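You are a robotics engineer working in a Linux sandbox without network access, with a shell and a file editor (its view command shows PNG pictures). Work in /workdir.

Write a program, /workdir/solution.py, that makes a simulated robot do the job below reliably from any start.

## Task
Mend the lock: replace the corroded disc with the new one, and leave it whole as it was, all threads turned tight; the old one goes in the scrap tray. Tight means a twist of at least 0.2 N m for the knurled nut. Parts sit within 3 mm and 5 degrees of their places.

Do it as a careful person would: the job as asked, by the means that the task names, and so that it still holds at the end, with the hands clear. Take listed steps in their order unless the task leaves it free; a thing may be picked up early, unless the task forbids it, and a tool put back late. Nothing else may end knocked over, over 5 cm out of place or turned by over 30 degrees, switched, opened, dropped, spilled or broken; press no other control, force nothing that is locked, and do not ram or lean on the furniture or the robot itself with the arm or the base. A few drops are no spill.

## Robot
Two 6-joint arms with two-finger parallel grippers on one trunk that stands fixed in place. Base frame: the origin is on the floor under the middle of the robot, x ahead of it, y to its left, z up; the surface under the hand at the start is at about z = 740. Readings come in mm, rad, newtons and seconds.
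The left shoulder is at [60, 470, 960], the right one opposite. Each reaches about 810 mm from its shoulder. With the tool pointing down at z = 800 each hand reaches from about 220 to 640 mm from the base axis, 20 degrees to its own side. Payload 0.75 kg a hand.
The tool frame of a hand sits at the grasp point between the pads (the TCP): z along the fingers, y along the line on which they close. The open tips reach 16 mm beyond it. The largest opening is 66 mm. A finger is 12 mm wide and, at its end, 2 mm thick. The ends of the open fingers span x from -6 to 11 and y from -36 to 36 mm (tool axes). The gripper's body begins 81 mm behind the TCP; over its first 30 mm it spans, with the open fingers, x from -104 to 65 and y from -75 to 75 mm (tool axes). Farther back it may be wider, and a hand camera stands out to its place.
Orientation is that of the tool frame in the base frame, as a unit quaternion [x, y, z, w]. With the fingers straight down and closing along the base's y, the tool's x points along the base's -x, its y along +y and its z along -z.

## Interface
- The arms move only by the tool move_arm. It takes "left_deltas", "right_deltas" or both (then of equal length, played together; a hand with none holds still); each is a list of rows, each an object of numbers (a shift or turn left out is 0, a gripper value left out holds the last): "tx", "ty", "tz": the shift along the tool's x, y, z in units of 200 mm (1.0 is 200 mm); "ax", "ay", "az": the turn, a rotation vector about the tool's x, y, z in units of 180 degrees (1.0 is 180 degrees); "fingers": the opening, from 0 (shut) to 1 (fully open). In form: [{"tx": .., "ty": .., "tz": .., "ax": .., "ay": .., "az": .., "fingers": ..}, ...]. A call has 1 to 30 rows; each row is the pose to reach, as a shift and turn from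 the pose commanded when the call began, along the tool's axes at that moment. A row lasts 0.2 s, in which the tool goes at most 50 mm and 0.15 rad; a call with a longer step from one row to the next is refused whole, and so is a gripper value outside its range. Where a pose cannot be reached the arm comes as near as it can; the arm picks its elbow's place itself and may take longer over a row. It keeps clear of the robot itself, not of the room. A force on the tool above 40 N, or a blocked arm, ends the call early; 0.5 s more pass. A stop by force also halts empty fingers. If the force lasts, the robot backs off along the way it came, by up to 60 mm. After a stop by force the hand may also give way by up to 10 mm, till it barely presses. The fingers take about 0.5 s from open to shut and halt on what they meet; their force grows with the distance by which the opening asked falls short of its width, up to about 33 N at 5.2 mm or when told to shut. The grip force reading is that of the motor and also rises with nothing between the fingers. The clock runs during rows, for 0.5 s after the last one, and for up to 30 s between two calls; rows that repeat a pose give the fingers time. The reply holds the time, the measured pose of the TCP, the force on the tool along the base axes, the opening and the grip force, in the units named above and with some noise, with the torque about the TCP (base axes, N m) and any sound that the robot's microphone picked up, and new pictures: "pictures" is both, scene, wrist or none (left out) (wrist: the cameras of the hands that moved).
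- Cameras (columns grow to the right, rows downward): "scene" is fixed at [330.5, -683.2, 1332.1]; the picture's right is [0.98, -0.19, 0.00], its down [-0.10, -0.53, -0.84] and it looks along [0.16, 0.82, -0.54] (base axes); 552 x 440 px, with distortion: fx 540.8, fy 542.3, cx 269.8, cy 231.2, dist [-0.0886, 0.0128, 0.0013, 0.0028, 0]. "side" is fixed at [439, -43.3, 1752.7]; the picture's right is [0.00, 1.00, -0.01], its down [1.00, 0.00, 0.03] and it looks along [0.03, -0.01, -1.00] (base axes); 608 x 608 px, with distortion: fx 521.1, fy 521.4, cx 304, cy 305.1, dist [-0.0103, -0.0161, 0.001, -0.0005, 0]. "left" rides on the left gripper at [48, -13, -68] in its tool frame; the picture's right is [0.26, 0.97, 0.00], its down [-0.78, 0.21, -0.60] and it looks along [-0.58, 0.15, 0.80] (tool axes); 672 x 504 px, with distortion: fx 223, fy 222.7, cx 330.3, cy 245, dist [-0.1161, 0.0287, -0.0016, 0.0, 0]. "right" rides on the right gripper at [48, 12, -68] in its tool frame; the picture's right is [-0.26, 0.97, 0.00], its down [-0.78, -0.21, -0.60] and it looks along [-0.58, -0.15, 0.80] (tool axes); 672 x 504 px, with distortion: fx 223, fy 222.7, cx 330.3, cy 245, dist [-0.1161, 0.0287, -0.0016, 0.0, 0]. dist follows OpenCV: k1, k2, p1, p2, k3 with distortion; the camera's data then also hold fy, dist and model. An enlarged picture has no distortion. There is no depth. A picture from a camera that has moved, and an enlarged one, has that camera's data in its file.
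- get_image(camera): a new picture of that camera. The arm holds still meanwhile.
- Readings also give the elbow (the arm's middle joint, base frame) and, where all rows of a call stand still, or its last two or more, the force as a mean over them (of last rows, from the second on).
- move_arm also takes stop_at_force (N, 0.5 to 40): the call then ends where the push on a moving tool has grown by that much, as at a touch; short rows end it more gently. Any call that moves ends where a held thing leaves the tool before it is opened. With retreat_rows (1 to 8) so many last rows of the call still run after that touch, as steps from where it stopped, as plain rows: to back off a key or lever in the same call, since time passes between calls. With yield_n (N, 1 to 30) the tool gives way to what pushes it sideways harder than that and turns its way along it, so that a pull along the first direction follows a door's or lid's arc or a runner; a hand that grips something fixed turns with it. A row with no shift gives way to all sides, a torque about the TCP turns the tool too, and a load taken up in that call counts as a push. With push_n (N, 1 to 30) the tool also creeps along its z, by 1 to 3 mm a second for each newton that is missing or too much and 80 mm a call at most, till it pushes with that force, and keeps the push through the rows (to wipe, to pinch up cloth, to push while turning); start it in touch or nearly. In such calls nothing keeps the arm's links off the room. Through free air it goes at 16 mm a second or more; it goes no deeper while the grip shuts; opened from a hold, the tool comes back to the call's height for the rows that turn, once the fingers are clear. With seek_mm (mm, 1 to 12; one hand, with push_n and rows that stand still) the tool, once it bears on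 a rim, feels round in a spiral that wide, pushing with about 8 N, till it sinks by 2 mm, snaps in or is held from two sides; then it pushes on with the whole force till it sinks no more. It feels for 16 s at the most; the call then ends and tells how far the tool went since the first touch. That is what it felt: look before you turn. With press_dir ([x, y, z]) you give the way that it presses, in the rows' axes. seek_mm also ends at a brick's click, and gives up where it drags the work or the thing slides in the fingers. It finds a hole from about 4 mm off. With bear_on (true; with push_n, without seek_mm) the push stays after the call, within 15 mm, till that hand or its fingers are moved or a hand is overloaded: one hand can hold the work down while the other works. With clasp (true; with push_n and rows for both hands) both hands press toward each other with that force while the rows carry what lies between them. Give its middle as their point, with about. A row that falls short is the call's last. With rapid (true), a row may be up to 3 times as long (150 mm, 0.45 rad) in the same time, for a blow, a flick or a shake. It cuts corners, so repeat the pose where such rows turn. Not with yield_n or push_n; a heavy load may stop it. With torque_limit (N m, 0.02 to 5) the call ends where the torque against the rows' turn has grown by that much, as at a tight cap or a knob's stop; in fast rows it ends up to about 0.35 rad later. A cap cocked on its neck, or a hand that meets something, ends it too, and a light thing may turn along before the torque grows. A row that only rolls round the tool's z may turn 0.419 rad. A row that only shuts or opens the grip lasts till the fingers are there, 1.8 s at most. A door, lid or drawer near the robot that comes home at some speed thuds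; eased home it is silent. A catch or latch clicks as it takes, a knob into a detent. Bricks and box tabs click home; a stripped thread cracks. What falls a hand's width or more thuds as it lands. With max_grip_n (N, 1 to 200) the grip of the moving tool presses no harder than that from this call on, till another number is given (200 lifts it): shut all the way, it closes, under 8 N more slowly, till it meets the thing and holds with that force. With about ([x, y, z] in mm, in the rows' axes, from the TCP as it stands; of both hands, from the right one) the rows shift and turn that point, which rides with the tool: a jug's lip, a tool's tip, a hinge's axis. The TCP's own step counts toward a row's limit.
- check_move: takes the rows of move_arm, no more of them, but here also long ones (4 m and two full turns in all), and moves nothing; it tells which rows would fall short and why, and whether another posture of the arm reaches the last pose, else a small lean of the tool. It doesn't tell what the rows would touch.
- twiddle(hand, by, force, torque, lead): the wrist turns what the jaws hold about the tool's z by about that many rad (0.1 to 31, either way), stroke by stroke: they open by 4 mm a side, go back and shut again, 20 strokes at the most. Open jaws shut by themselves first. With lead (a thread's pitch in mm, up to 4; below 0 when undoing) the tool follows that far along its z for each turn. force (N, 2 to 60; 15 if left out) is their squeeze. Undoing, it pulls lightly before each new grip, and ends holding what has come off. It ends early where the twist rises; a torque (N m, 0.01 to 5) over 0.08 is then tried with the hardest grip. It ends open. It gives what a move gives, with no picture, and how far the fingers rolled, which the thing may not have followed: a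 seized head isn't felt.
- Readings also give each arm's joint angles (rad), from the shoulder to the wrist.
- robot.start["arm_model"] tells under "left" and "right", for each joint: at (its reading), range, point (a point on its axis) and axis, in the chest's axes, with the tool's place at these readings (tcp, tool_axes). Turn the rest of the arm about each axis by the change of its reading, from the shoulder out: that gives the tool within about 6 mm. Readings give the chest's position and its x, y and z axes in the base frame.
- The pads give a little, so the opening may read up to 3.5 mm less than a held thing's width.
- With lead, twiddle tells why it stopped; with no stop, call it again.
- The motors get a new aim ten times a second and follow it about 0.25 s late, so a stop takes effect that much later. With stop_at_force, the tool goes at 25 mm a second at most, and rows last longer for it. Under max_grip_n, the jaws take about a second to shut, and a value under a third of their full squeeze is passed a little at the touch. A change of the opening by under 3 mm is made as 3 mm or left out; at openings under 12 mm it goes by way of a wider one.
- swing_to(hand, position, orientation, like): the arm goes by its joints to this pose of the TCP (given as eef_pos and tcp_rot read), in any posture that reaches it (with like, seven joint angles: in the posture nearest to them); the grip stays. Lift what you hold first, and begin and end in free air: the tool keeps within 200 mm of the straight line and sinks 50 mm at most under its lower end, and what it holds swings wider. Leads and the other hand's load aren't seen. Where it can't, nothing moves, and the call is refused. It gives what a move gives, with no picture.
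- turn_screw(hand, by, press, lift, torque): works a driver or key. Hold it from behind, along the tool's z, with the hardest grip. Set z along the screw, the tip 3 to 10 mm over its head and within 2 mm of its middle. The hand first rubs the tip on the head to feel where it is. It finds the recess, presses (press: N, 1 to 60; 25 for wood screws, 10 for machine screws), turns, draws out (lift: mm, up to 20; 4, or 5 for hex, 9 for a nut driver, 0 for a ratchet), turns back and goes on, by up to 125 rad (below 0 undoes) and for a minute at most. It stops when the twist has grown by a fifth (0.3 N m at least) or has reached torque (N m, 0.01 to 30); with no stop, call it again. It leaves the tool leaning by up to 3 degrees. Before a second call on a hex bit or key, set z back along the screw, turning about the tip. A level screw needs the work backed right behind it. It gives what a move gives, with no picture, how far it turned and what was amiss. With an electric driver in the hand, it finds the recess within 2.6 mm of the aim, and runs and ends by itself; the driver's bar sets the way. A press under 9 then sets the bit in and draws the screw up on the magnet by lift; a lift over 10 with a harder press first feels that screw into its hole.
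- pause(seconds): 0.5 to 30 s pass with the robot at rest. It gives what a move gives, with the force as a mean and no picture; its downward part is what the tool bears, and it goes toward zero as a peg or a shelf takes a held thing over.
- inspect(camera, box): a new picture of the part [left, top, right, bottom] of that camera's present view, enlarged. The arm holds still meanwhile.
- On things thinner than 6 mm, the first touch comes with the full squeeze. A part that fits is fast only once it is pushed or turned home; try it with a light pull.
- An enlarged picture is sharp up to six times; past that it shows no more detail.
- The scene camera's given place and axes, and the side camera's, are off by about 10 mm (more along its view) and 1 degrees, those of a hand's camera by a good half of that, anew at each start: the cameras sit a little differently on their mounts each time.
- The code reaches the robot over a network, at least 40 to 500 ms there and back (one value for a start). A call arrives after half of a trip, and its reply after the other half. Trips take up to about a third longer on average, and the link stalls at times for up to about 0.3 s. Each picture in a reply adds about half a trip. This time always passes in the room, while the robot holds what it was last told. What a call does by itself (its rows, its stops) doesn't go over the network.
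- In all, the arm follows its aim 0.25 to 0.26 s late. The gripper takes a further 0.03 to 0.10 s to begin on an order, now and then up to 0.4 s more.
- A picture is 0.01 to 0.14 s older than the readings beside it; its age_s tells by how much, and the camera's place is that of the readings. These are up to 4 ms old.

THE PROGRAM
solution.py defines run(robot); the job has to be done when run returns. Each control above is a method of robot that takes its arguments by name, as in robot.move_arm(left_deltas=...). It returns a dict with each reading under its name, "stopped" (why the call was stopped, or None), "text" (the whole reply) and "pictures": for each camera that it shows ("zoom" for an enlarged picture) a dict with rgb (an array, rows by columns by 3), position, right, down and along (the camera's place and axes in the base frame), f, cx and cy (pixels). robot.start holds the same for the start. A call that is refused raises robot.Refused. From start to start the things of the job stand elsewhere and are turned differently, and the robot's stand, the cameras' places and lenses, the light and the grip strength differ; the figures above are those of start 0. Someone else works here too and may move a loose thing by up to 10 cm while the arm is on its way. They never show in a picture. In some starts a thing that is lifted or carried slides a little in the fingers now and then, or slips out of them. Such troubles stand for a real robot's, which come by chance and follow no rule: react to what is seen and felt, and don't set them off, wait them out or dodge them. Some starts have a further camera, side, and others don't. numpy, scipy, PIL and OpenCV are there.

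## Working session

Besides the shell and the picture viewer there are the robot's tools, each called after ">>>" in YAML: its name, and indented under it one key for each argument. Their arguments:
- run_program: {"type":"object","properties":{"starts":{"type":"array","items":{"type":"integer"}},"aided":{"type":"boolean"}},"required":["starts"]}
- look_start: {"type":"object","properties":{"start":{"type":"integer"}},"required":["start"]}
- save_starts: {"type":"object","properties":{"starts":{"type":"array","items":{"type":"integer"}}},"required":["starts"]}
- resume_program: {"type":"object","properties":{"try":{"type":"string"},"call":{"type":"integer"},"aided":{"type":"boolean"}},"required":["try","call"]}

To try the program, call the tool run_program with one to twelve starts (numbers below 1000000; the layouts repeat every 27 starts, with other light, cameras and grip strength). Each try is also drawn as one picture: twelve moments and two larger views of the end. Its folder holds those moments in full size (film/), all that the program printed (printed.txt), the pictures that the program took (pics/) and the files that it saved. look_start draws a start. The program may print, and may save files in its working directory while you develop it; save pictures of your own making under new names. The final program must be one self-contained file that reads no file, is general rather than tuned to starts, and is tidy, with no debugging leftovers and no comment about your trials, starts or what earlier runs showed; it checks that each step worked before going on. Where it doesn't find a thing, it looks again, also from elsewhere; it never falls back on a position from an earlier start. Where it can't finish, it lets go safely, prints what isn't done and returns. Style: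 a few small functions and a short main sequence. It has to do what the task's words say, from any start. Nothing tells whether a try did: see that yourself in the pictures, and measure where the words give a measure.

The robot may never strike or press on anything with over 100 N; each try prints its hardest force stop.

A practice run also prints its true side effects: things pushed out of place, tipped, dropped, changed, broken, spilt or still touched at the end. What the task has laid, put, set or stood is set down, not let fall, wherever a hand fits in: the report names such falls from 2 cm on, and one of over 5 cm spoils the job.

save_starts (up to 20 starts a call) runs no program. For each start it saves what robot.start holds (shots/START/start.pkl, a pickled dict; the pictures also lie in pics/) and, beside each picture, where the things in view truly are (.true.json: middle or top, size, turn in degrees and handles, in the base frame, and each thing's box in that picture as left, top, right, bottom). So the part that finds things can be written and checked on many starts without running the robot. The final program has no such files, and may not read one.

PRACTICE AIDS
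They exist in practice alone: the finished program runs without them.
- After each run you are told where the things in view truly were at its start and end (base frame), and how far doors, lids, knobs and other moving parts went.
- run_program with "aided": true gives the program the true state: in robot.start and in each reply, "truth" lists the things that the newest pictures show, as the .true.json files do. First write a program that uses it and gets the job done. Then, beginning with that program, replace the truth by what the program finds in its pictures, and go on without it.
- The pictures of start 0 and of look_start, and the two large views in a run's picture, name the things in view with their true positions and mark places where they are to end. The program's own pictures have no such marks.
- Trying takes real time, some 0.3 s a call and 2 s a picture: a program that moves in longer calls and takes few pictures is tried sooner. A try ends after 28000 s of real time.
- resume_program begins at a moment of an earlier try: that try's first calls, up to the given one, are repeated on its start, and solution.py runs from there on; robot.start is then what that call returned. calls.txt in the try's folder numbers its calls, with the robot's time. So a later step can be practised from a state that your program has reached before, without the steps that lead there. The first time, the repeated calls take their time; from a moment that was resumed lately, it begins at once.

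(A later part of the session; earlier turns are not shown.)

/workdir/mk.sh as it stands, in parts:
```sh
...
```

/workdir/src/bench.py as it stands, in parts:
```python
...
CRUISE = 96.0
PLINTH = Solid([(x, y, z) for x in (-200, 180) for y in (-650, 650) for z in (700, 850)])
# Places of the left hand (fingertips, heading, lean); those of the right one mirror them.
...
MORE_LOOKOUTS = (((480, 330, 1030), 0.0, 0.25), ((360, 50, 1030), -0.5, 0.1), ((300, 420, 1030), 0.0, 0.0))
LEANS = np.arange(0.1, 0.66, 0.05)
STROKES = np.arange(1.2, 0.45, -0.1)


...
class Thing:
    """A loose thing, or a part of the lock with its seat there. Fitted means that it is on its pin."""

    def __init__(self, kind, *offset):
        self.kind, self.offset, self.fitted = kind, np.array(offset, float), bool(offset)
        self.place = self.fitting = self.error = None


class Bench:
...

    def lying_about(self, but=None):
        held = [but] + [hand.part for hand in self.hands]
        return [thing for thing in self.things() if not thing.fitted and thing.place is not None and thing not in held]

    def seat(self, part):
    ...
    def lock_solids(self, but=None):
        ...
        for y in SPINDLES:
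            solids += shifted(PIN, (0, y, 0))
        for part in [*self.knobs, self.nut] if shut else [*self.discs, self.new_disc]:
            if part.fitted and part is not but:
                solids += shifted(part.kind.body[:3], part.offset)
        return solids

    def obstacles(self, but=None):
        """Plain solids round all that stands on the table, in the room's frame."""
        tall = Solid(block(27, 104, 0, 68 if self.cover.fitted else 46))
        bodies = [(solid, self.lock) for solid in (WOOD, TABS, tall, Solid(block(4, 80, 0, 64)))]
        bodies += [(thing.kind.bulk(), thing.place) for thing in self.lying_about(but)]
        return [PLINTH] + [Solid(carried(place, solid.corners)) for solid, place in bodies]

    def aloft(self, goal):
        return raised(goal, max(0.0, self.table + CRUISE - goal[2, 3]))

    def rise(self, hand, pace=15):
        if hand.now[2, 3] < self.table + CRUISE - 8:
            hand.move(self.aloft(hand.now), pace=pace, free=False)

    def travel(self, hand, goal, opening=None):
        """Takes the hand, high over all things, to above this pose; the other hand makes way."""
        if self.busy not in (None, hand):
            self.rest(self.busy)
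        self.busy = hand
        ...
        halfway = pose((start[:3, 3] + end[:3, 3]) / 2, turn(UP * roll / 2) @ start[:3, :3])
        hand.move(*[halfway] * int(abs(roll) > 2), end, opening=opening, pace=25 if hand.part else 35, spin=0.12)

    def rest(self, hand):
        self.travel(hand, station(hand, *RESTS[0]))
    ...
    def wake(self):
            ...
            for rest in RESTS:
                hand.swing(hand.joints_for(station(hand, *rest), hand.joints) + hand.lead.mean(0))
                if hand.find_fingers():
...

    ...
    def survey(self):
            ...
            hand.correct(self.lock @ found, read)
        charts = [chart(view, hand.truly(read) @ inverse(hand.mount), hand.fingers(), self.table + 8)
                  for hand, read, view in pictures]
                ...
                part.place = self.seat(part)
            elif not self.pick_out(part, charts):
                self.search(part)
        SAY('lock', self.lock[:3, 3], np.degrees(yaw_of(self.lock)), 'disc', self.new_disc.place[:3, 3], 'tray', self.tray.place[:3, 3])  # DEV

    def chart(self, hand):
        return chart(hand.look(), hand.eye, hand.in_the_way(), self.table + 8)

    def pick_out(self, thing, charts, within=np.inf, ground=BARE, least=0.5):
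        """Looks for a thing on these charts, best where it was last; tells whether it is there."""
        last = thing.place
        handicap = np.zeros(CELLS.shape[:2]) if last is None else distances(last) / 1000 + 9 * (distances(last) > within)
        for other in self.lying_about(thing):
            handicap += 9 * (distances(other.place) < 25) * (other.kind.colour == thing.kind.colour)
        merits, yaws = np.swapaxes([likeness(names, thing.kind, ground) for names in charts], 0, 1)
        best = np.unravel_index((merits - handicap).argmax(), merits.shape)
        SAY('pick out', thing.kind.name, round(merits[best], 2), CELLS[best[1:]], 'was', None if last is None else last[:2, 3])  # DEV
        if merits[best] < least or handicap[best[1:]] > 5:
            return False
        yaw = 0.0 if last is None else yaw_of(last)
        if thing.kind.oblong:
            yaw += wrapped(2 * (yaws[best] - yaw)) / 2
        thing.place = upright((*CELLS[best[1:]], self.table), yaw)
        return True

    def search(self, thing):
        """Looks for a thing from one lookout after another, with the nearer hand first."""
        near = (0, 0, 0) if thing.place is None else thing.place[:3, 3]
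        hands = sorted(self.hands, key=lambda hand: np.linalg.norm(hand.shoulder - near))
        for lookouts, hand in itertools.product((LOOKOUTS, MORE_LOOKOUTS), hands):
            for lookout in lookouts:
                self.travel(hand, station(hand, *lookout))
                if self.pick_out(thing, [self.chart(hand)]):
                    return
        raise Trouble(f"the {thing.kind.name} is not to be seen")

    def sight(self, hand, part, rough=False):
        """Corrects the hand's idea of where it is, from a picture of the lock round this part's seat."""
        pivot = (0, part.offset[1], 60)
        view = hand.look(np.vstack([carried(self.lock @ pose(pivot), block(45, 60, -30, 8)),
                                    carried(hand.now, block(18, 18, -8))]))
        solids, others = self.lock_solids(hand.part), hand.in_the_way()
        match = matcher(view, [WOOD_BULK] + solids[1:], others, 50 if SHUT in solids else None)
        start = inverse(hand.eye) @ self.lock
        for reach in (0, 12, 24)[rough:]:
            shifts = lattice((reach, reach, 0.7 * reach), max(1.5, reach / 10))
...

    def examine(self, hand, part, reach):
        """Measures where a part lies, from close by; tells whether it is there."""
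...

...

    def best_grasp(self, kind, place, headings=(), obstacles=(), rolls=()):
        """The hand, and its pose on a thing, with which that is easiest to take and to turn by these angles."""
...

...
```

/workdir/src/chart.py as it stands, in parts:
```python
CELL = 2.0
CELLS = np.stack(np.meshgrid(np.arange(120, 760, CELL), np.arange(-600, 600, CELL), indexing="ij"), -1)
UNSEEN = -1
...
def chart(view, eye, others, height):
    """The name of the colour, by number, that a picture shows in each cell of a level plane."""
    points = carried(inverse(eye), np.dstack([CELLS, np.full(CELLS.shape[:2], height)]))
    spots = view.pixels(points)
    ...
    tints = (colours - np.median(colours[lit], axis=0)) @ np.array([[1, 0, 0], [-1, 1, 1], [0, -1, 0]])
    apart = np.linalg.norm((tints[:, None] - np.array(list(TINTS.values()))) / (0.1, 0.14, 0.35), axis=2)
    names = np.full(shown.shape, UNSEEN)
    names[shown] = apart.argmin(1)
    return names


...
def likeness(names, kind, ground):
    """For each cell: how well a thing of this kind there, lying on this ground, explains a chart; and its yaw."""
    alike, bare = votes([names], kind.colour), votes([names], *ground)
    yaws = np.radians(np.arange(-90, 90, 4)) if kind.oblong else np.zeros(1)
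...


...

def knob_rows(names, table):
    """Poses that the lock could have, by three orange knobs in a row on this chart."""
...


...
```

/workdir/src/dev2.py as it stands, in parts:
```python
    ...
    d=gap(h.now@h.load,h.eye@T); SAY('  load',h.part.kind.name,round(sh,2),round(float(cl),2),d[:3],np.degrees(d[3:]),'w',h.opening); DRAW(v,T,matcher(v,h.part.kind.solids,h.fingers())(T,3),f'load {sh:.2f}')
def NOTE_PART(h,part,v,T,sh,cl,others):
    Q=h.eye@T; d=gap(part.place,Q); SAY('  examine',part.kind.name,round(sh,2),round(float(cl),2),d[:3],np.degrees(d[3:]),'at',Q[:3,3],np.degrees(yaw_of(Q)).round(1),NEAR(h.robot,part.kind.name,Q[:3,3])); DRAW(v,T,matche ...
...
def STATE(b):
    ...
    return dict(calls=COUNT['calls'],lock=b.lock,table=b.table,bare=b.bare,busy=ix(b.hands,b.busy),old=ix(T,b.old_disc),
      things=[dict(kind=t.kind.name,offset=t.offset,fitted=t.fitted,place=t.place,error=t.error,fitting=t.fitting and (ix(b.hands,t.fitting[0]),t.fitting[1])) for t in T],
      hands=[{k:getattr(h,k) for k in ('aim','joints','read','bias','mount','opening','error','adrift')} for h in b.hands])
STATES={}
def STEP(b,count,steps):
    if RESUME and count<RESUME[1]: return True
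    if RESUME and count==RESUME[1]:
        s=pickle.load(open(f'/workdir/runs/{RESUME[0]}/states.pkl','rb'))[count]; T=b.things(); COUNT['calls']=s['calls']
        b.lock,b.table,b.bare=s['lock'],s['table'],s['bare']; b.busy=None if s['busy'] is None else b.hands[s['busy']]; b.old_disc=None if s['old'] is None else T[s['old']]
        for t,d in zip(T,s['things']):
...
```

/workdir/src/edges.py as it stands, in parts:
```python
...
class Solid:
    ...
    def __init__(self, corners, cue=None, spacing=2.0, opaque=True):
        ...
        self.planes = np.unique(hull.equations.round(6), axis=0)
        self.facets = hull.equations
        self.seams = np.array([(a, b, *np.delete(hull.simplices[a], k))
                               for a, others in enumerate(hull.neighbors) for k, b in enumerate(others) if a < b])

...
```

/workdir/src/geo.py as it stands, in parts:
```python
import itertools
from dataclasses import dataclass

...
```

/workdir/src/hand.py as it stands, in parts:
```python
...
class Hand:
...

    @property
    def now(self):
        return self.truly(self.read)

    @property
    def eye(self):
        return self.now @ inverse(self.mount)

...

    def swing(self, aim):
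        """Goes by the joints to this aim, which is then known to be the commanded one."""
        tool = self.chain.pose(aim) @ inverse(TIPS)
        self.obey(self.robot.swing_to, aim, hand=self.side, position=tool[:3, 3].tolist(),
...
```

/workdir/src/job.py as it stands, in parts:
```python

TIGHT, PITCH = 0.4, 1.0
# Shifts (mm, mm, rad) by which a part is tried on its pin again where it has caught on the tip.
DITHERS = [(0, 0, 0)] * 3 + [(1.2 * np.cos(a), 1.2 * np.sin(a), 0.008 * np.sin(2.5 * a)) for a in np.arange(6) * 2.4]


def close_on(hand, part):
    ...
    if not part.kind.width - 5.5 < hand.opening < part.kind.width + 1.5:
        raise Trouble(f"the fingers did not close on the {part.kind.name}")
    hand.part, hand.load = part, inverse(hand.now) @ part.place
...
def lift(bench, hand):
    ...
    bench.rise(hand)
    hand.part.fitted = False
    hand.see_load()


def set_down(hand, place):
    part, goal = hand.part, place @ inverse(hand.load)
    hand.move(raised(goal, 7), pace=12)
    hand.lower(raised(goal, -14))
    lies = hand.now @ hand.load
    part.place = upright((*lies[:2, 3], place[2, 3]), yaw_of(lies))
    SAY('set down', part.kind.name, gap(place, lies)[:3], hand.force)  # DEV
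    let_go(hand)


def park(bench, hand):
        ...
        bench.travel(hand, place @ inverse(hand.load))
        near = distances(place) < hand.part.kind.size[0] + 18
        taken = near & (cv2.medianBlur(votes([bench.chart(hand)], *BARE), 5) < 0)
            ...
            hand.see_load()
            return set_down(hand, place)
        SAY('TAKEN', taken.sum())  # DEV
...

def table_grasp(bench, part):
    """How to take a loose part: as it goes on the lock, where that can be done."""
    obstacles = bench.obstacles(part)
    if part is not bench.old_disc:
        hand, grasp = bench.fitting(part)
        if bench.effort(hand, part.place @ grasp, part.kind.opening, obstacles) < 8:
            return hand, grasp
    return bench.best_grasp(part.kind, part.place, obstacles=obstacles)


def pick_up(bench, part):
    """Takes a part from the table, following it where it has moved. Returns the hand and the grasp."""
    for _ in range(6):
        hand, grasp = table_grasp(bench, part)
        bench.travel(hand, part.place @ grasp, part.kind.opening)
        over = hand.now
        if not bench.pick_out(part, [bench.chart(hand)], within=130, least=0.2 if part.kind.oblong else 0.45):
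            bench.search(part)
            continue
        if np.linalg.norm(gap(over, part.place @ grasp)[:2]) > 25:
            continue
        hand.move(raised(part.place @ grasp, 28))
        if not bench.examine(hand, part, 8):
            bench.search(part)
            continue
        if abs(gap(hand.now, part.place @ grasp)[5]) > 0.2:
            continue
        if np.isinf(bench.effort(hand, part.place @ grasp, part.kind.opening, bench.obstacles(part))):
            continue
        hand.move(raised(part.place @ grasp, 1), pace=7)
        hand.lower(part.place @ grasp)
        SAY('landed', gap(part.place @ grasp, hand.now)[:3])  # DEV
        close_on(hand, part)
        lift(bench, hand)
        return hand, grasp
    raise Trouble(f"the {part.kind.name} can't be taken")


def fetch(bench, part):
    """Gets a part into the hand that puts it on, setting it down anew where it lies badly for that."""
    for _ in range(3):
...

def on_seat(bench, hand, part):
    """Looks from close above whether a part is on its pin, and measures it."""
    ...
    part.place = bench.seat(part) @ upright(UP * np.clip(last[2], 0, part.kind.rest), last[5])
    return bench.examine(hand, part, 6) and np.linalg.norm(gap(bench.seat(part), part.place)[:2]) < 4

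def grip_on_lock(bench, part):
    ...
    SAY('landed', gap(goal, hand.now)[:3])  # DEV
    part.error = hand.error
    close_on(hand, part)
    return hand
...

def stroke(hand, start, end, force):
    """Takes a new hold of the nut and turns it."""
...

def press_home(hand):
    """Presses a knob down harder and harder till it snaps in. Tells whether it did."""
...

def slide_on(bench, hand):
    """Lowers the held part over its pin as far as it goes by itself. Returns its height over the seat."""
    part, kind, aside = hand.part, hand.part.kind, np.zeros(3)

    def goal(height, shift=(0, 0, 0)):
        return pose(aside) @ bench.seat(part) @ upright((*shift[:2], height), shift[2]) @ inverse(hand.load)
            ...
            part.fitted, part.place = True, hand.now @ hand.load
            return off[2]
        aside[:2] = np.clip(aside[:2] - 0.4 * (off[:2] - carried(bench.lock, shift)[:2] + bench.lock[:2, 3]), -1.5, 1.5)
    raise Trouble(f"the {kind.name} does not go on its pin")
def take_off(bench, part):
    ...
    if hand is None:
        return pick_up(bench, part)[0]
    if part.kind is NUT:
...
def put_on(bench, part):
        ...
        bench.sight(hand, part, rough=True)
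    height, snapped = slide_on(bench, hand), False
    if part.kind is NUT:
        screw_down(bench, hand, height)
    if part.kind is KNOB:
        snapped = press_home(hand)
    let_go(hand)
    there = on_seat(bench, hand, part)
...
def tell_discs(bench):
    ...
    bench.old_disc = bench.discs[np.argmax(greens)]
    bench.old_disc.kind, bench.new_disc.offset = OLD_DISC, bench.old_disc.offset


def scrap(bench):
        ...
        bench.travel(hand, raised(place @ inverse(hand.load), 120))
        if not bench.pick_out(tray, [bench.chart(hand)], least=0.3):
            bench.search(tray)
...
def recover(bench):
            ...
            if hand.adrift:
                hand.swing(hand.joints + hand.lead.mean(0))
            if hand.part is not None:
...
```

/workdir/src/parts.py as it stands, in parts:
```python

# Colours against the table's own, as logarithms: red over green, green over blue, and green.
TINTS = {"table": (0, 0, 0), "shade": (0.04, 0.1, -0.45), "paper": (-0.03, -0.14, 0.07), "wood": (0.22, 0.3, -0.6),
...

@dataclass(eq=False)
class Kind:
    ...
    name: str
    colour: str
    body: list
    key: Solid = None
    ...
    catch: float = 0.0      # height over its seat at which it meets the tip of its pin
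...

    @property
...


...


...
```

```bash
cd /workdir && python3 - <<'E'
def sub(p,*pairs):
    s=open(p).read()
    for a,b in pairs:
        assert s.count(a)==1,(p,a,s.count(a))
        s=s.replace(a,b)
    open(p,'w').write(s)
def cut(p,a,b,new):
    s=open(p).read(); i=s.index(a); j=s.index(b,i) if b else len(s)
    open(p,'w').write(s[:i]+new+s[j:])
open('ed.py','w').write('''def sub(p,*pairs):
    p='/workdir/src/'+p+'.py'; s=open(p).read()
    for a,b in pairs:
        assert s.count(a)==1,(p,a,s.count(a))
        s=s.replace(a,b)
    open(p,'w').write(s)
def cut(p,a,b,new):
    p='/workdir/src/'+p+'.py'; s=open(p).read(); i=s.index(a); j=s.index(b,i) if b else len(s)
    open(p,'w').write(s[:i]+new+s[j:])
''')
E
python3 - <<'E'
from ed import *
sub('geo',('from dataclasses import dataclass','from dataclasses import dataclass, replace'))
cut('parts','# Colours against','@dataclass','''# Colours against the table's own, as logarithms: red over green, green over blue, and green. Gleam pales some.
TINTS = {"table": [(0, 0, 0)], "shade": [(0.04, 0.1, -0.45)], "paper": [(-0.03, -0.14, 0.07)], "wood": [(0.22, 0.3, -0.6)],
         "orange": [(0.44, 0.72, -0.42), (0.4, 0.48, -0.38), (0.2, 0.2, -0.15)], "green": [(-0.54, 0.06, -0.5)],
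         "brass": [(0.26, 0.89, -0.71), (0.16, 0.78, -0.2), (0.03, 0.36, 0.05)], "red": [(1.05, -0.04, -1.14)],
         "grey": [(0.02, -0.06, -0.45)], "black": [(0, -0.13, -1.1)]}


''')
sub('parts',('''    colour: str
''','''    colours: tuple
'''),
('''    rest: float = 0.0       # height over its seat to which it slides by itself
''','''    rest: float = 0.0       # height over its seat to which it slides by itself
    righted: "Kind" = None  # of a toppled part: what a quarter turn back about its y axis makes of it
'''),
('''    @property
    def oblong(self):''','''    @property
    def proper(self):
        """The same sort of thing, the right way up."""
        return self if self.righted is None else self.righted.proper

    @property
    def oblong(self):'''),
('return Kind(name, colour, body,','return Kind(name, (colour,), body,'),
('"knob", "orange"','"knob", ("orange",)'),('"nut", "grey"','"nut", ("grey", "shade")'),('"cover", "black"','"cover", ("black", "grey")'),('"scrap tray", "red"','"scrap tray", ("red",)'),
('''def shifted(solids, offset):
    return [Solid(solid.corners + offset, solid.cue, solid.spacing, solid.opaque) for solid in solids]
''','''def placed(solids, place):
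    return [Solid(carried(place, solid.corners), solid.cue, solid.spacing, solid.opaque) for solid in solids]


def attitudes(kind):
    """A round part as it stands, as it lies on its side with its top toward x, and as it lies upside down."""
    radius, _, height = kind.size
    side = replace(kind, body=placed(kind.body, pose((-height / 2, 0, radius), turn([0, np.pi / 2, 0]))), key=None,
                   hold=radius - 5, headings=(0, 180), righted=kind)
    flipped = replace(kind, body=placed(kind.body, pose((0, 0, height), turn([0, np.pi, 0]))), key=None,
                      hold=4, headings=KNOB.headings, righted=side)
    return kind, side, flipped
'''),
("leeway = [4, 4, 4, tilt, tilt, 0.05 if kind is COVER else 1e-3]","leeway = [4, 4, 4, tilt, tilt, 0.08 if kind.oblong else 1e-3]"))
sub('chart',('np.arange(120, 760, CELL)','np.arange(196, 760, CELL)'),
('''    """The name of the colour, by number, that a picture shows in each cell of a level plane."""
    points = carried(inverse(eye), np.dstack([CELLS, np.full(CELLS.shape[:2], height)]))''',
'''    """The name of the colour, by number, that a picture shows at this height in each cell."""
    points = carried(inverse(eye), np.dstack([CELLS, np.broadcast_to(height, CELLS.shape[:2])]))'''),
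('''    apart = np.linalg.norm((tints[:, None] - np.array(list(TINTS.values()))) / (0.1, 0.14, 0.35), axis=2)
    names = np.full(shown.shape, UNSEEN)
    names[shown] = apart.argmin(1)''','''    apart = [np.linalg.norm((tints[:, None] - some) / (0.1, 0.14, 0.35), axis=2).min(1) for some in TINTS.values()]
    names = np.full(shown.shape, UNSEEN)
    names[shown] = np.argmin(apart, axis=0)'''),
('''    alike, bare = votes([names], kind.colour), votes([names], *ground)''','''    alike, bare = votes([names], *kind.colours), votes([names], *set(ground) - set(kind.colours))'''),
('''def knob_rows(''','''def covered(solids):
    """The cells over which these solids stand."""
    cells = np.zeros(CELLS.shape[:2], np.uint8)
    for solid in solids:
        corners = (solid.corners[:, :2] - CELLS[0, 0])[:, ::-1] / CELL
        cv2.fillConvexPoly(cells, cv2.convexHull(corners.round().astype(np.int32)), 1)
    return cells > 0


def knob_rows('''))
E
ls runs/028_start214/pics | head -20; cat an11.py | head -30
```

```text
000_left.json
000_left.png
000_right.json
000_right.png
000_scene.json
000_scene.png
000_side.json
000_side.png
002_zoom.json
002_zoom.png
004_zoom.json
004_zoom.png
007_left.json
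007_left.png
008_zoom.json
008_zoom.png
010_left.json
010_left.png
014_right.json
014_right.png
from dev import *
use('geo','edges','chain','marks','hand','parts')
from list2 import things
import time
def LOG(*a): pass
def looks(run):
    log=pickle.load(open(f'runs/{run}/log.pkl','rb')); L=[e for e in log if e['kind']=='look']
    fs=[f for f in sorted(glob.glob(f'runs/{run}/pics/*.png')) if '/000_' not in f]; return list(zip(L[-len(fs):],fs))
def draw(v,T,S,F):
    m=edge_matches(v,T,outline(S,T,F),3); im=v.rgb.copy(); ok=(m[:,7]>0)&(np.abs(misses(v,T,m))<1.5); uv=v.pixels(carried(T,m[:,:3])); dots(im,uv[ok],(0,255,0),1.3); dots(im,uv[~ok],(255,0,0),1.3); return im
if __name__=='__main__':
  ims=[]
  for s in (1,5,7,14,17,19,22,24):
    e,f=looks(f'013_start{s}')[-1]; v=View(load(f)); d=things(s)['disc']; eye=e['now']@inverse(e['mount']); F=fingers_in_view(e['mount'],e['opening'])
    t=time.time(); T,sh,cl=fit_part(v,inverse(eye)@pose([*d['centre'][:2],740]),NEW_DISC,F,14,0.06); P=eye@T
    print(s,round(sh,2),round(cl,2),P[:3,3]-[*d['centre'][:2],740],np.degrees(P[:2,2]),round((np.degrees(np.arctan2(P[1,0],P[0,0]))-90-d['yaw']+180)%360-180,1),round(time.time()-t,2))
    ims.append(draw(v,T,NEW_DISC.solids,F)[150:,150:620])
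  sheet('v/a.png',ims,4,450)
```

```bash
cd /workdir && python3 - <<'E'
from ed import *
sub('hand',('''    def swing(self, aim):
        """Goes by the joints to this aim, which is then known to be the commanded one."""
''','''    def easy_aim(self, joints):
        return joints + self.leads(joints).mean(0)

    def swing(self, aim):
        """Goes by the joints to this aim, which is then known to be the commanded one."""
'''))
sub('parts',('TABS = Solid(block(12, 148, 0, 8))\n','''LOCK_BULK = [WOOD, Solid(block(12, 148, 0, 8)), Solid(block(27, 104, 0, 35)),
             *(Solid(drum((4, 0), (4, 62), y=y, count=8)) for y in (*SPINDLES, STUD))]
'''))
sub('bench',
('for x in (-200, 180) for y in (-650, 650) for z in (700, 850)','for x in (-200, 195) for y in (-650, 650) for z in (700, 860)'),
('''LEANS = np.arange(0.1, 0.66, 0.05)
STROKES = np.arange(1.2, 0.45, -0.1)
''','''LEANS = np.r_[-0.4:-0.05:0.1, 0.1:0.66:0.05]
# A toppled part is taken with one of these headings and leans, and set down with the hand tipped by TUMBLE.
TUMBLING, TUMBLE = ((0.0, -0.66), (np.pi, 0.84)), 1.5
'''),
('''Fitted means that it is on its pin."""''','''Fitted means on its pin; fallen, that it may lie any way."""'''),
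('''        self.place = self.fitting = self.error = None
''','''        self.place = self.fitting = self.error = None
        self.fallen = False
'''),
('''    def lying_about(self, but=None):
        held = [but] + [hand.part for hand in self.hands]
        return [thing for thing in self.things() if not thing.fitted and thing.place is not None and thing not in held]
''','''    def at_rest(self, but=None):
        held = [but] + [hand.part for hand in self.hands]
        return [thing for thing in self.things() if thing.place is not None and thing not in held]
'''),
('shifted(PIN, (0, y, 0))','placed(PIN, pose((0, y, 0)))'),
('shifted(part.kind.body[:3], part.offset)','placed(part.kind.body[:3], pose(part.offset))'),
('hand.swing(hand.joints_for(station(hand, *rest), hand.joints) + hand.lead.mean(0))','hand.swing(hand.easy_aim(hand.joints_for(station(hand, *rest), hand.joints)))'),
('''pace=25 if hand.part else 35, spin=0.12)
''','''pace=25 if hand.part else 35, spin=0.12)
        hand.swing(hand.aim)
'''))
cut('bench','    def obstacles(self','    def rise(self','''    def obstacles(self, but=None):
        """Plain solids round all that stands on the table, in the room's frame."""
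        things = [placed([thing.kind.bulk()], thing.place)[0] for thing in self.at_rest(but)]
        return [PLINTH] + placed(LOCK_BULK, self.lock) + things

    def relief(self):
        """For each cell: the height at which a loose thing would lie there."""
        heights = np.full(CELLS.shape[:2], self.table)
        for solid in placed([WOOD, SHUT if self.cover.fitted else PLATE], self.lock):
            heights[covered([solid])] = solid.corners[:, 2].max()
        return heights

    def aloft(self, goal):
        """A pose raised to the height for travel, which is greater with the cover, as that may hang askew."""
        height = CRUISE + 35 * any(hand.part is self.cover for hand in self.hands)
        return raised(goal, max(0.0, self.table + height - goal[2, 3]))

''')
sub('bench',('''        if hand.now[2, 3] < self.table + CRUISE - 8:
''','''        if hand.now[2, 3] < self.aloft(hand.now)[2, 3] - 8:
'''),
('''        charts = [chart(view, hand.truly(read) @ inverse(hand.mount), hand.fingers(), self.table + 8)''',
'''        charts = [chart(view, hand.truly(read) @ inverse(hand.mount), hand.fingers(), self.relief() + 8)'''),
('''            elif not self.pick_out(part, charts):
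''','''            elif not self.pick_out(part, charts, 0.5):
'''))
cut('bench','    def chart(self, hand)','    def sight(self','''    def chart(self, hand):
        return chart(hand.look(), hand.eye, hand.in_the_way(), self.relief() + 8)

    def candidates(self, thing, charts, least, ground=BARE):
        """The places where these charts seem to show a thing, the likeliest first."""
        kind, last, heights = thing.kind.proper, thing.place, self.relief()
        merits, yaws = np.swapaxes([likeness(names, kind, ground) for names in charts], 0, 1)
        handicap = np.zeros(CELLS.shape[:2]) if last is None else distances(last) / 1000
        for other in self.at_rest(thing):
            handicap += 9 * (distances(other.place) < 18) * (other.kind.colours == kind.colours)
        for _ in range(5):
            best = np.unravel_index((merits - handicap).argmax(), merits.shape)
            SAY('candidate', kind.name, round(merits[best], 2), CELLS[best[1:]], 'was', None if last is None else last[:2, 3])  # DEV
            if merits[best] < least:
                return
            yaw = 0.0 if last is None else yaw_of(last)
            yaw += kind.oblong * wrapped(2 * (yaws[best] - yaw)) / 2
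            place = upright((*CELLS[best[1:]], heights[best[1:]]), yaw)
            yield place
            handicap += 9 * (distances(place) < 25)

    def pick_out(self, thing, charts, least, ground=BARE):
        """Goes by the colours alone to find a thing on these charts; tells whether it is there."""
        place = next(self.candidates(thing, charts, least, ground), None)
        if place is not None:
            thing.place = place
        return place is not None

    def lookouts(self, near):
        """Hands and their poses from which to look for a thing: over this place, then all over the table."""
        hands = sorted(self.hands, key=lambda hand: np.linalg.norm(hand.shoulder - near))
        way = (np.maximum(near, (300, -np.inf, 0)) - hands[0].shoulder)[:2]
        over = hands[0].shoulder[:2] + unit(way) * np.clip(np.linalg.norm(way), 260, 470)
        yield hands[0], leaning((*over, self.table + 240), np.arctan2(way[1], way[0]), 0)
        for lookouts, hand in itertools.product((LOOKOUTS, MORE_LOOKOUTS), hands):
            for lookout in lookouts:
                yield hand, station(hand, *lookout)

    def search(self, thing):
        """Looks for a thing from one lookout after another, and closely at whatever might be it."""
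        for hand, lookout in self.lookouts((self.lock if thing.place is None else thing.place)[:3, 3]):
            self.travel(hand, lookout)
            charts = [self.chart(hand)]
            if (self.pick_out(thing, charts, 0.5) if thing is self.tray else
                    any(self.examine(hand, thing, place, 14, thing.fallen) for place in self.candidates(thing, charts, 0.1))):
                return
        raise Trouble(f"the {thing.kind.name} is not to be seen")

''')
cut('bench','    def examine(self','    def best_grasp(self','''    def examine(self, hand, part, place, reach, any_way=False):
        """Measures how a part lies, from an enlarged picture of this place; tells whether it is there."""
        half = np.minimum(part.kind.proper.size[:2], 45 if reach <= 8 else np.inf) + reach + 5
        view = hand.look(carried(place, block(*half, 0, 30 if any_way else part.kind.size[2])))
        others = hand.fingers() + [(self.lock_solids(part), inverse(hand.eye) @ self.lock)] * (part is not self.cover)
        kind, seen, share = recognise(view, inverse(hand.eye) @ place, part.kind, others, reach, any_way)
        NOTE_PART(hand, part, kind, place, view, seen, share, others)  # DEV
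        if share < 0.55:
            return False
        found = hand.eye @ seen
        part.kind, part.place = kind, upright(found[:3, 3], yaw_of(found))
        return True

    def effort(self, hand, goal, opening, obstacles):
        """How awkward and how cramped a pose of the hand is; infinite where it won't do."""
        strain = hand.strain(self.aloft(goal))
        strain = strain if np.isinf(strain) else max(strain, hand.strain(goal))
        if np.isinf(strain):
            return strain
        points = carried(goal, hull(opening))
        room = min([solid.distance(points) for solid in obstacles if solid.top > goal[2, 3]], default=np.inf)
        return strain + (max(0, 20 - room) / 7) ** 2 if room > 2 else np.inf

''')
cut('bench','    def best_grasp(self',None,'''    def best_grasp(self, kind, place, hands, headings=(), obstacles=(), rolls=()):
        """The hand, and its pose on a thing, with which that is easiest to take and to turn by these angles."""
        options = []
        for hand, heading, lean in itertools.product(hands, headings or kind.headings, LEANS):
            grasp = leaning((0, 0, kind.hold), np.radians(heading), lean)
            effort = self.effort(hand, place @ grasp, kind.opening, obstacles) + (lean / 0.3) ** 2 + (lean < 0)
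            effort += sum(hand.strain(place @ upright((0, 0, 0), roll) @ grasp) / 4 for roll in rolls)
            options.append((effort, hand, grasp))
        effort, hand, grasp = min(options, key=lambda option: option[0])
        SAY('grasp', kind.name, hand.side, round(effort, 1), np.degrees(yaw_of(-place @ grasp)).round(), np.arccos(-grasp[2, 2]).round(2))  # DEV
        if np.isinf(effort):
            raise Trouble(f"no hand gets at the {kind.name}")
        return hand, grasp

    def fitting(self, part):
        """The hand and the grasp with which a part comes off the lock and goes to where it belongs."""
        if part.fitting is None:
            hands, rolls = self.hands, (-0.9, 0.9) if part is self.nut else ()
            if part is self.old_disc:
                hands = [min(hands, key=lambda hand: np.linalg.norm(hand.shoulder - self.tray.place[:3, 3]))]
            part.fitting = self.best_grasp(part.kind.proper, self.seat(part), hands, part.kind.on_lock, rolls=rolls)
        return part.fitting

    def wanted(self, part):
        """The hands and grasps that get a loose part on: a quarter turn nearer upright, or to where it belongs."""
        if part.kind.righted is None:
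            return [self.fitting(part)]
        middle = UP * part.kind.size[2] / 2
        return [(hand, leaning(middle, *way) @ pose((0, 0, 3))) for hand in self.hands for way in TUMBLING]

    def best_place(self, kind, uses, near):
        """The roomiest place near by where a thing suits one hand and grasp out of each of these lists, or None."""
        obstacles = self.obstacles()
        free = (self.bare & ~covered(obstacles)).astype(np.uint8)
        room = cv2.distanceTransform(free, cv2.DIST_L2, 5) * CELL - kind.proper.size[0]
        spine = np.outer(np.linspace(-1, 1, 7), (0, kind.proper.size[1] - kind.proper.size[0], 0))
        costs = distances(near) / 60 + (np.maximum(50 - room, 0) / 12) ** 2 + 99 * (room < 22)
        best = (np.inf, None)
        for cell in sorted(map(tuple, np.argwhere(costs[::6, ::6] < 99) * 6), key=costs.__getitem__):
            if costs[cell] > best[0]:
                break
            for yaw in yaw_of(self.lock) + np.radians(np.arange(0, 360, 20)):
                place = upright((*CELLS[cell], self.table), yaw)
                under = ((carried(place, spine)[:, :2] - CELLS[0, 0]) / CELL).astype(int)
                least = room[tuple(np.clip(under, 0, np.array(room.shape) - 1).T)].min()
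                cost = costs[cell] + (max(40 - least, 0) / 12) ** 2 if least >= 22 else np.inf
                for ways in uses:
                    if cost < best[0]:
                        cost += min(self.effort(hand, place @ grasp, kind.opening, obstacles) for hand, grasp in ways) / 2
                best = min(best, (cost, place), key=lambda option: option[0])
        SAY('park', kind.name, round(best[0], 1), best[1] is not None and (best[1][:3, 3], np.degrees(yaw_of(best[1])).round()))  # DEV
        return best[1]

    def parking_place(self, hand):
        """A bare place for what the hand holds, from which it can be taken as wanted if there is one."""
        held, later = [(hand, inverse(hand.load))], self.wanted(hand.part)
        home = station(later[0][0] if len(later) == 1 else hand, HOME, 0, 0)
        for uses in ([held, later], [held]):
            place = self.best_place(hand.part.kind, uses, home)
            if place is not None:
                return place
        raise Trouble(f"there is no room for the {hand.part.kind.name}")
''')
sub('edges',('''        self.facets = hull.equations
''','''        self.facets, self.top = hull.equations, self.corners[:, 2].max()
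'''))
s=open('src/parts.py').read().replace('solid.corners[:, 2].max() > numerals','solid.top > numerals')
s+='''

def recognise(view, start, kind, others, reach, any_way):
    """The way of lying, and the pose, with which a part best explains a picture; and the share of it that was found."""
    guesses = [(kind, np.eye(4))]
    if kind is COVER and reach > 8:
        guesses = [(kind, upright((0, y - SPINDLES[1], 0), yaw)) for y in SPINDLES for yaw in (0, np.pi)]
    elif any_way:
        proper, side, flipped = attitudes(kind.proper)
        guesses = [(proper, np.eye(4)), (flipped, np.eye(4))]
        guesses += [(side, upright((0, 0, 0), yaw)) for yaw in np.radians(np.arange(0, 360, 15))]
    options = []
    for kind, shift in guesses:
        seen, share, _ = fit_part(view, start @ shift, kind, others, reach, 0.03)
        numerals = len(numeral_matches(view, seen, 18, others, 2)) / 2 if kind is COVER else 0
        options.append((share + numerals / 30, kind, seen, share))
    return max(options, key=lambda option: option[0])[1:]
'''
open('src/parts.py','w').write(s)
sub('bench',('heights[covered([solid])] = solid.corners[:, 2].max()','heights[covered([solid])] = solid.top'))

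sub('job',('TIGHT, PITCH = 0.4, 1.0\n','''TIGHT, PITCH = 0.4, 1.0
# Half the roll of the hand in a stroke; a stroke takes the nut from one of its flats to another.
HALF_STROKES = (1.19, 0.8, 0.4)
'''),
('''        raise Trouble(f"the fingers did not close on the {part.kind.name}")''','''        part.fallen = True
        raise Trouble(f"the fingers did not close on the {part.kind.name}")'''),
('''        near = distances(place) < hand.part.kind.size[0] + 18''','''        near = distances(place) < hand.part.kind.proper.size[0] + 18'''),
('''            hand.see_load()
            return set_down(hand, place)''','''            return set_down(hand, place)'''),
('''    return bench.examine(hand, part, 6) and''','''    return bench.examine(hand, part, part.place, 6) and'''),
('''        part.fitted = False
        return None''','''        part.fitted, part.fallen = False, True
        return None'''),
('''    part.error = hand.error
    close_on''','''    part.error, part.fallen = hand.error, False
    close_on'''),
('''        return pick_up(bench, part)[0]''','''        return fetch(bench, part)'''),
('''    height, snapped = slide_on(bench, hand), False
    if part.kind is NUT:
        screw_down(bench, hand, height)
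    if part.kind is KNOB:
        snapped = press_home(hand)
''','''    slide_on(bench, hand)
    if part.kind is NUT:
        screw_down(bench, hand)
    snapped = part.kind is KNOB and press_home(hand)
'''),
('''as far as it goes by itself. Returns its height over the seat."""''','''as far as it goes by itself."""'''),
('''            return off[2]
''','''            return
'''),
('''    bench.old_disc.kind, bench.new_disc.offset = OLD_DISC, bench.old_disc.offset
''','''    bench.old_disc.kind, bench.old_disc.fitting, bench.new_disc.offset = OLD_DISC, None, bench.old_disc.offset
'''),
('''        if not bench.pick_out(tray, [bench.chart(hand)], least=0.3):''','''        if not bench.pick_out(tray, [bench.chart(hand)], 0.3):'''),
('''    hand.see_load()
    set_down(hand, place)
    bench.rise(hand)
    if not bench.pick_out(part, [bench.chart(hand)], within=40, ground=["red"], least=0.6):
''','''    set_down(hand, place)
    bench.rise(hand)
    if not bench.pick_out(part, [bench.chart(hand)], 0.6, ["red"]) or np.linalg.norm(gap(place, part.place)[:2]) > 40:
'''),
('''            lies = hand.now @ hand.load
            off = gap(bench.seat(part), lies)
            part.fitted = np.linalg.norm(off[:2]) < 12 and (part.fitted or not hand.holding)
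            part.place = lies if part.fitted else upright((*lies[:2, 3], bench.table), yaw_of(lies))
            if part.fitted or not hand.holding:
''','''            if not part.fitted and not hand.holding:
                lies = hand.now @ hand.load
                part.kind, part.fallen = part.kind.proper, True
                part.fitted = np.linalg.norm(gap(bench.seat(part), lies)[:2]) < 12
                part.place = upright((*lies[:2, 3], bench.table + part.fitted * part.offset[2]), yaw_of(lies))
            if part.fitted or not hand.holding:
'''),
('hand.swing(hand.joints + hand.lead.mean(0))','hand.swing(hand.easy_aim(hand.joints))'))
cut('job','def table_grasp(','def on_seat(','''def table_grasp(bench, part):
    """The hand and the grasp for a loose part, and whether they are as wanted or merely get hold of it."""
    obstacles, options = bench.obstacles(part), []
    spins = np.arange(0, 360, 15) if part.kind.righted and not part.kind.oblong else [0]
    for spin, (hand, grasp) in itertools.product(spins, bench.wanted(part)):
        place = part.place @ upright((0, 0, 0), np.radians(spin))
        options.append((bench.effort(hand, place @ grasp, part.kind.opening, obstacles), place, hand, grasp))
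    effort, place, hand, grasp = min(options, key=lambda option: option[0])
    if effort < 8:
        part.place = place
        return hand, grasp, True
    return *bench.best_grasp(part.kind, part.place, bench.hands, obstacles=obstacles), False


def land_on(bench, hand, part, grasp):
    """Brings the open fingers down round a loose part, measuring it on the way. Tells whether they got there."""
    bench.travel(hand, part.place @ grasp, part.kind.opening)
    for height, reach in ((60, 16), (28, 8), (28, 8), (28, 8)):
        hand.move(raised(part.place @ grasp, height))
        if not bench.examine(hand, part, part.place, reach):
            bench.search(part)
            return False
        goal = part.place @ grasp
        off = gap(hand.now, goal)
        if abs(off[5]) > 0.2 or np.isinf(bench.effort(hand, goal, part.kind.opening, bench.obstacles(part))):
            return False
        if height < 30 and np.linalg.norm(off[:2]) < 3.5:
            hand.move(raised(goal, 1), pace=7)
            hand.lower(goal)
            SAY('landed', gap(goal, hand.now)[:3])  # DEV
            if np.linalg.norm(gap(hand.now, goal)[:3]) < 4:
                return True
    return False


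def pick_up(bench, part):
    """Takes a loose part, following it where it has moved. Returns the hand, and the grasp if that is as wanted."""
    if part.fallen:
        bench.search(part)
    for _ in range(6):
        hand, grasp, wanted = table_grasp(bench, part)
        if land_on(bench, hand, part, grasp):
            close_on(hand, part)
            lift(bench, hand)
            return hand, grasp if wanted else None
    raise Trouble(f"the {part.kind.name} can't be taken")


def fetch(bench, part):
    """Gets a loose part into the hand that puts it on; rights it or sets it down anew where that is needed."""
    for _ in range(8):
        hand, grasp = pick_up(bench, part)
        kind = part.kind
        if grasp is not None and kind.righted is None:
            part.fallen = False
            return hand
        if grasp is not None:
            tumbled = pose(UP * kind.size[2] / 2, turn([0, TUMBLE, 0])) @ pose(-UP * kind.righted.size[2] / 2)
            part.kind, hand.load = kind.righted, inverse(grasp) @ tumbled
        park(bench, hand)
    raise Trouble(f"the {part.kind.name} can't be taken the right way")


''')
cut('job','def stroke(','def press_home(','''def strokes(bench, hand, height, way):
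    """Sets the open fingers round the nut again and again; gives the pose to turn it to, and the turns made by then."""
    for half in HALF_STROKES:
        if np.isfinite([hand.strain(nut_pose(bench, 0, roll)) for roll in (-half, half)]).all():
            break
    else:
        raise Trouble("the hand can't turn the nut")
    aside = np.zeros(3)
    for count in itertools.count(1):
        hand.grip(NUT.opening)
        hand.move(nut_pose(bench, height, -way * half), spin=0.22, rapid=True)
        height = np.clip(height + way * half / np.pi * PITCH, 0, NUT.rest)
        end = pose(aside) @ nut_pose(bench, height, way * half)
        yield raised(end, -0.7), count * half / np.pi
        aside = np.clip(aside + 0.5 * gap(end, hand.now)[:3], -5, 5)
        SAY('stroke', round(height, 1), gap(end, hand.now)[:3], aside, hand.opening, hand.torque[2], TRUTH(hand))  # DEV


def spin(hand, end, force=200):
    hand.grip(0, force)
    hand.move(end, spin=0.2, rapid=True, free=False)


def unscrew(bench, hand):
    """Undoes the nut till it comes along with the hand."""
    height = max(gap(bench.seat(bench.nut), bench.nut.place)[2] - 1.5, 0)
    for _ in range(5):
        for end, turns in strokes(bench, hand, height, 1):
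            spin(hand, end)
            if turns * PITCH > max(NUT.rest - height + 0.2, 0.6):
                break
        hand.grip(NUT.opening)
        hand.move(nut_pose(bench, NUT.rest, -0.5), spin=0.22, rapid=True)
        spin(hand, nut_pose(bench, NUT.rest - 0.7, 0))
        bench.nut.place = raised(bench.seat(bench.nut), NUT.rest)
        hand.load = inverse(hand.now) @ bench.nut.place
        height = np.clip(off_seat(bench, hand)[2], 0, NUT.rest)
        easy, held = hand.aim, hand.now
        hand.move(raised(held, 11), pace=4, free=False)
        SAY('trial lift', gap(held, hand.now)[:3], hand.force)  # DEV
        if hand.force[2] > -9:
            return
        hand.send(np.linspace(hand.aim, easy, 4)[1:])
    raise Trouble("the nut does not come off")


def tighten(hand, end):
    """Turns the nut on with the hardest grip, a little at a time. Tells whether it has become tight."""
    hand.grip(0)
    twists = [0.0, 0.0]
    for aim in hand.aims_along(hand.course([end], 5, 0.045)):
        hand.send([aim])
        twists.append(hand.torque[2])
        SAY('tighten', hand.torque[2], round((hand.aim - hand.joints)[5] * 1e3), hand.opening, TRUTH(hand))  # DEV
        if (twists[-1] > TIGHT and twists[-2] > 0.15) or min(twists[-3:]) > 0.7 * TIGHT:
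            hand.send([np.r_[hand.aim[:5], hand.joints[5]]])
            return True
    return False


def screw_down(bench, hand):
    """Runs the nut down its thread with a light grip, and the last of the way slowly, till it is tight."""
    for end, turns in strokes(bench, hand, NUT.rest, -1):
        if turns * PITCH < NUT.rest - 0.3:
            spin(hand, end, 8)
        elif tighten(hand, end):
            return
        elif turns * PITCH > NUT.rest + 2.5:
            raise Trouble("the nut does not run down tight")


''')
sub('job',('''    spins = np.arange(0, 360, 15) if part.kind.righted and not part.kind.oblong else [0]
    for spin, (hand, grasp) in itertools.product(spins, bench.wanted(part)):
        place = part.place @ upright((0, 0, 0), np.radians(spin))
''','''    yaws = np.arange(0, 360, 15) if part.kind.righted and not part.kind.oblong else [0]
    for yaw, (hand, grasp) in itertools.product(yaws, bench.wanted(part)):
        place = part.place @ upright((0, 0, 0), np.radians(yaw))
'''))
cut('dev2','def NOTE_PART','KINDS=','''def ATT(k): return 'up' if k.righted is None else 'side' if k.oblong else 'flip'
def NOTE_PART(h,part,kind,place,v,T,sh,others):
    Q=h.eye@T; d=gap(place,Q); SAY('  examine',kind.name,ATT(kind),round(sh,2),d[:3],np.degrees(d[3:]),'at',Q[:3,3],np.degrees(yaw_of(Q)).round(1),NEAR(h.robot,kind.name,Q[:3,3])); DRAW(v,T,matcher(v,kind.solids,others)(T,3),f'part {ATT(kind)} {sh:.2f}')
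    RECORD[-1].update(start=inverse(h.eye)@place,what=kind.name,lock=inverse(h.eye)@BENCH[0].lock,shut=BENCH[0].cover.fitted)
BENCH=[None]
''')
sub('dev2',('''def STEP(b,count,steps):
''','''def STEP(b,count,steps):
    BENCH[0]=b
'''),("fitted=t.fitted,","fitted=t.fitted,fallen=t.fallen,"))
E
./mk.sh; grep -n "shifted\|lying_about\|\.colour\b\|STROKES\|TABS" solution.py
```

```text
1203:HALF_STROKES = (1.19, 0.8, 0.4)
1369:    for half in HALF_STROKES:
```

```bash
cd /workdir && python3 - <<'E'
from ed import *
sub('bench',('(-200, 195)','(-200, 196)'),
('''        raise Trouble(f"the {thing.kind.name} is not to be seen")''','''        thing.fallen = True
        raise Trouble(f"the {thing.kind.name} is not to be seen")'''))
E
./mk.sh && cat > an29.py <<'E'
# offline smoke test of planning code on a saved state
import pickle,time,sys,os
src=open('solution.py').read(); os.chdir('/tmp'); exec(compile(src,'solution','exec'))
class R: start=pickle.load(open('/workdir/runs/028_start214/start.pkl','rb')); last=start; Refused=KeyError
RESUME=('028_start214',8); b=Bench(R); STEP(b,8,[('x',)]*20)
t=time.time()
for part in (b.knobs[0],b.nut,b.new_disc):
    for k in attitudes(part.kind):
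        part.kind=k; h,g,w=table_grasp(b,part); h.part=part; h.load=inverse(g)
        if w and k.righted:
            part.kind,h.load=k.righted,inverse(g)@pose(UP*k.size[2]/2,turn([0,TUMBLE,0]))@pose(-UP*k.righted.size[2]/2)
        P=b.parking_place(h); G=P@inverse(h.load); h.part=None
        print(k.name,ATT(k),k.size,h.side,w,'take',g[:3,3],g[:3,2].round(2).tolist(),'twist',round(h.twist(part.place@g),2),'release',G[:3,3],round(h.twist(G),2),np.arccos(-G[2,2]).round(2),round(time.time()-t,1))
    part.kind=part.kind.proper
print([(h.side,l[:3,3]) for h,l in b.lookouts(np.array([600,-100,740.]))][:2])
E
python3 an29.py; cat /tmp/dev.txt
```

```text
[214] ===== 8 x t 0.0 real 0Traceback (most recent call last):
  File "/workdir/an29.py", line 12, in <module>
    P=b.parking_place(h); G=P@inverse(h.load); h.part=None
  File "solution", line 1196, in parking_place
  File "solution", line 1171, in best_place
ValueError: operands could not be broadcast together with shapes (320,600) (282,600) 
```

```bash
cd /workdir && sed -i "s/s\['table'\],s\['bare'\];/s['table'],s['bare'][-len(CELLS):];/" src/dev2.py && ./mk.sh && python3 an29.py; cat /tmp/dev.txt
```

```text
knob up [12.6 12.6 16.4] left True take [0.  0.  4.5] [0.08, -0.06, -1.0] twist 0.04 release [352.  228.  745.4] -0.01 0.1 0.1
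knob side [ 8.2 12.6 25.2] left False take [0.  0.  7.6] [0.1, 0.0, -1.0] twist 0.78 release [340.  228.  748.5] 0.75 0.1 0.2
knob flip [12.6 12.6 16.4] left True take [-1.8  0.   5.8] [-0.61, 0.0, -0.79] twist 0.34 release [352.4 429.8 751.5] -1.82 0.84 1.5
nut up [14.  14.  14.1] right True take [0. 0. 6.] [0.13, 0.15, -0.98] twist -0.09 release [ 352.  -156.   746.9] -0.72 0.2 1.7
nut side [ 7. 14. 28.] right True take [-1.8  0.  11.6] [-0.61, 0.0, -0.79] twist -0.73 release [ 354.1 -156.8  745.9] -1.55 0.84 2.1
nut flip [14.  14.  10.1] right True take [-1.8  0.   2.7] [-0.61, 0.0, -0.79] twist -0.13 release [ 354.1 -156.8  752.9] -1.55 0.84 2.5
new disc up [15. 15. 12.] right False take [0.  0.  3.5] [0.09, 0.04, -1.0] twist -0.31 release [292.  -84.  744.4] -1.03 0.1 3.3
new disc side [ 6. 15. 30.] right False take [ 0.  0. 10.] [0.1, 0.0, -1.0] twist -0.72 release [ 352.  -168.   750.9] -0.84 0.1 3.4
new disc flip [15. 15. 12.] right True take [-1.8  0.   3.6] [-0.61, 0.0, -0.79] twist -1.22 release [ 354.1 -156.8  753.9] -1.55 0.84 3.7
[('right', array([ 447.9, -204.2,  980.9])), ('right', array([ 430., -130., 1030.]))]
[214] ===== 8 x t 0.0 real 0
[214] park knob 0.9 (array([352. , 228. , 740.9]), np.float64(-0.0))
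[214] grasp knob left 1.2 -0.0 0.1
[214] park knob 1.0 (array([340. , 228. , 740.9]), np.float64(-0.0))
[214] park knob 5.6 (array([352. , 432. , 740.9]), np.float64(-80.0))
[214] park nut 2.2 (array([ 352. , -156. ,  740.9]), np.float64(-40.0))
[214] park nut 3.2 (array([ 352. , -156. ,  740.9]), np.float64(-20.0))
[214] park nut 3.2 (array([ 352. , -156. ,  740.9]), np.float64(-20.0))
[214] grasp new disc left 0.6 -68.0 0.2
[214] grasp new disc right 0.2 22.0 0.1
[214] park new disc 7.6 (array([292. , -84. , 740.9]), np.float64(-20.0))
[214] grasp new disc right 0.6 0.0 0.1
[214] park new disc 2.1 (array([ 352. , -168. ,  740.9]), np.float64(-0.0))
[214] park new disc 3.2 (array([ 352. , -156. ,  740.9]), np.float64(-20.0))
```

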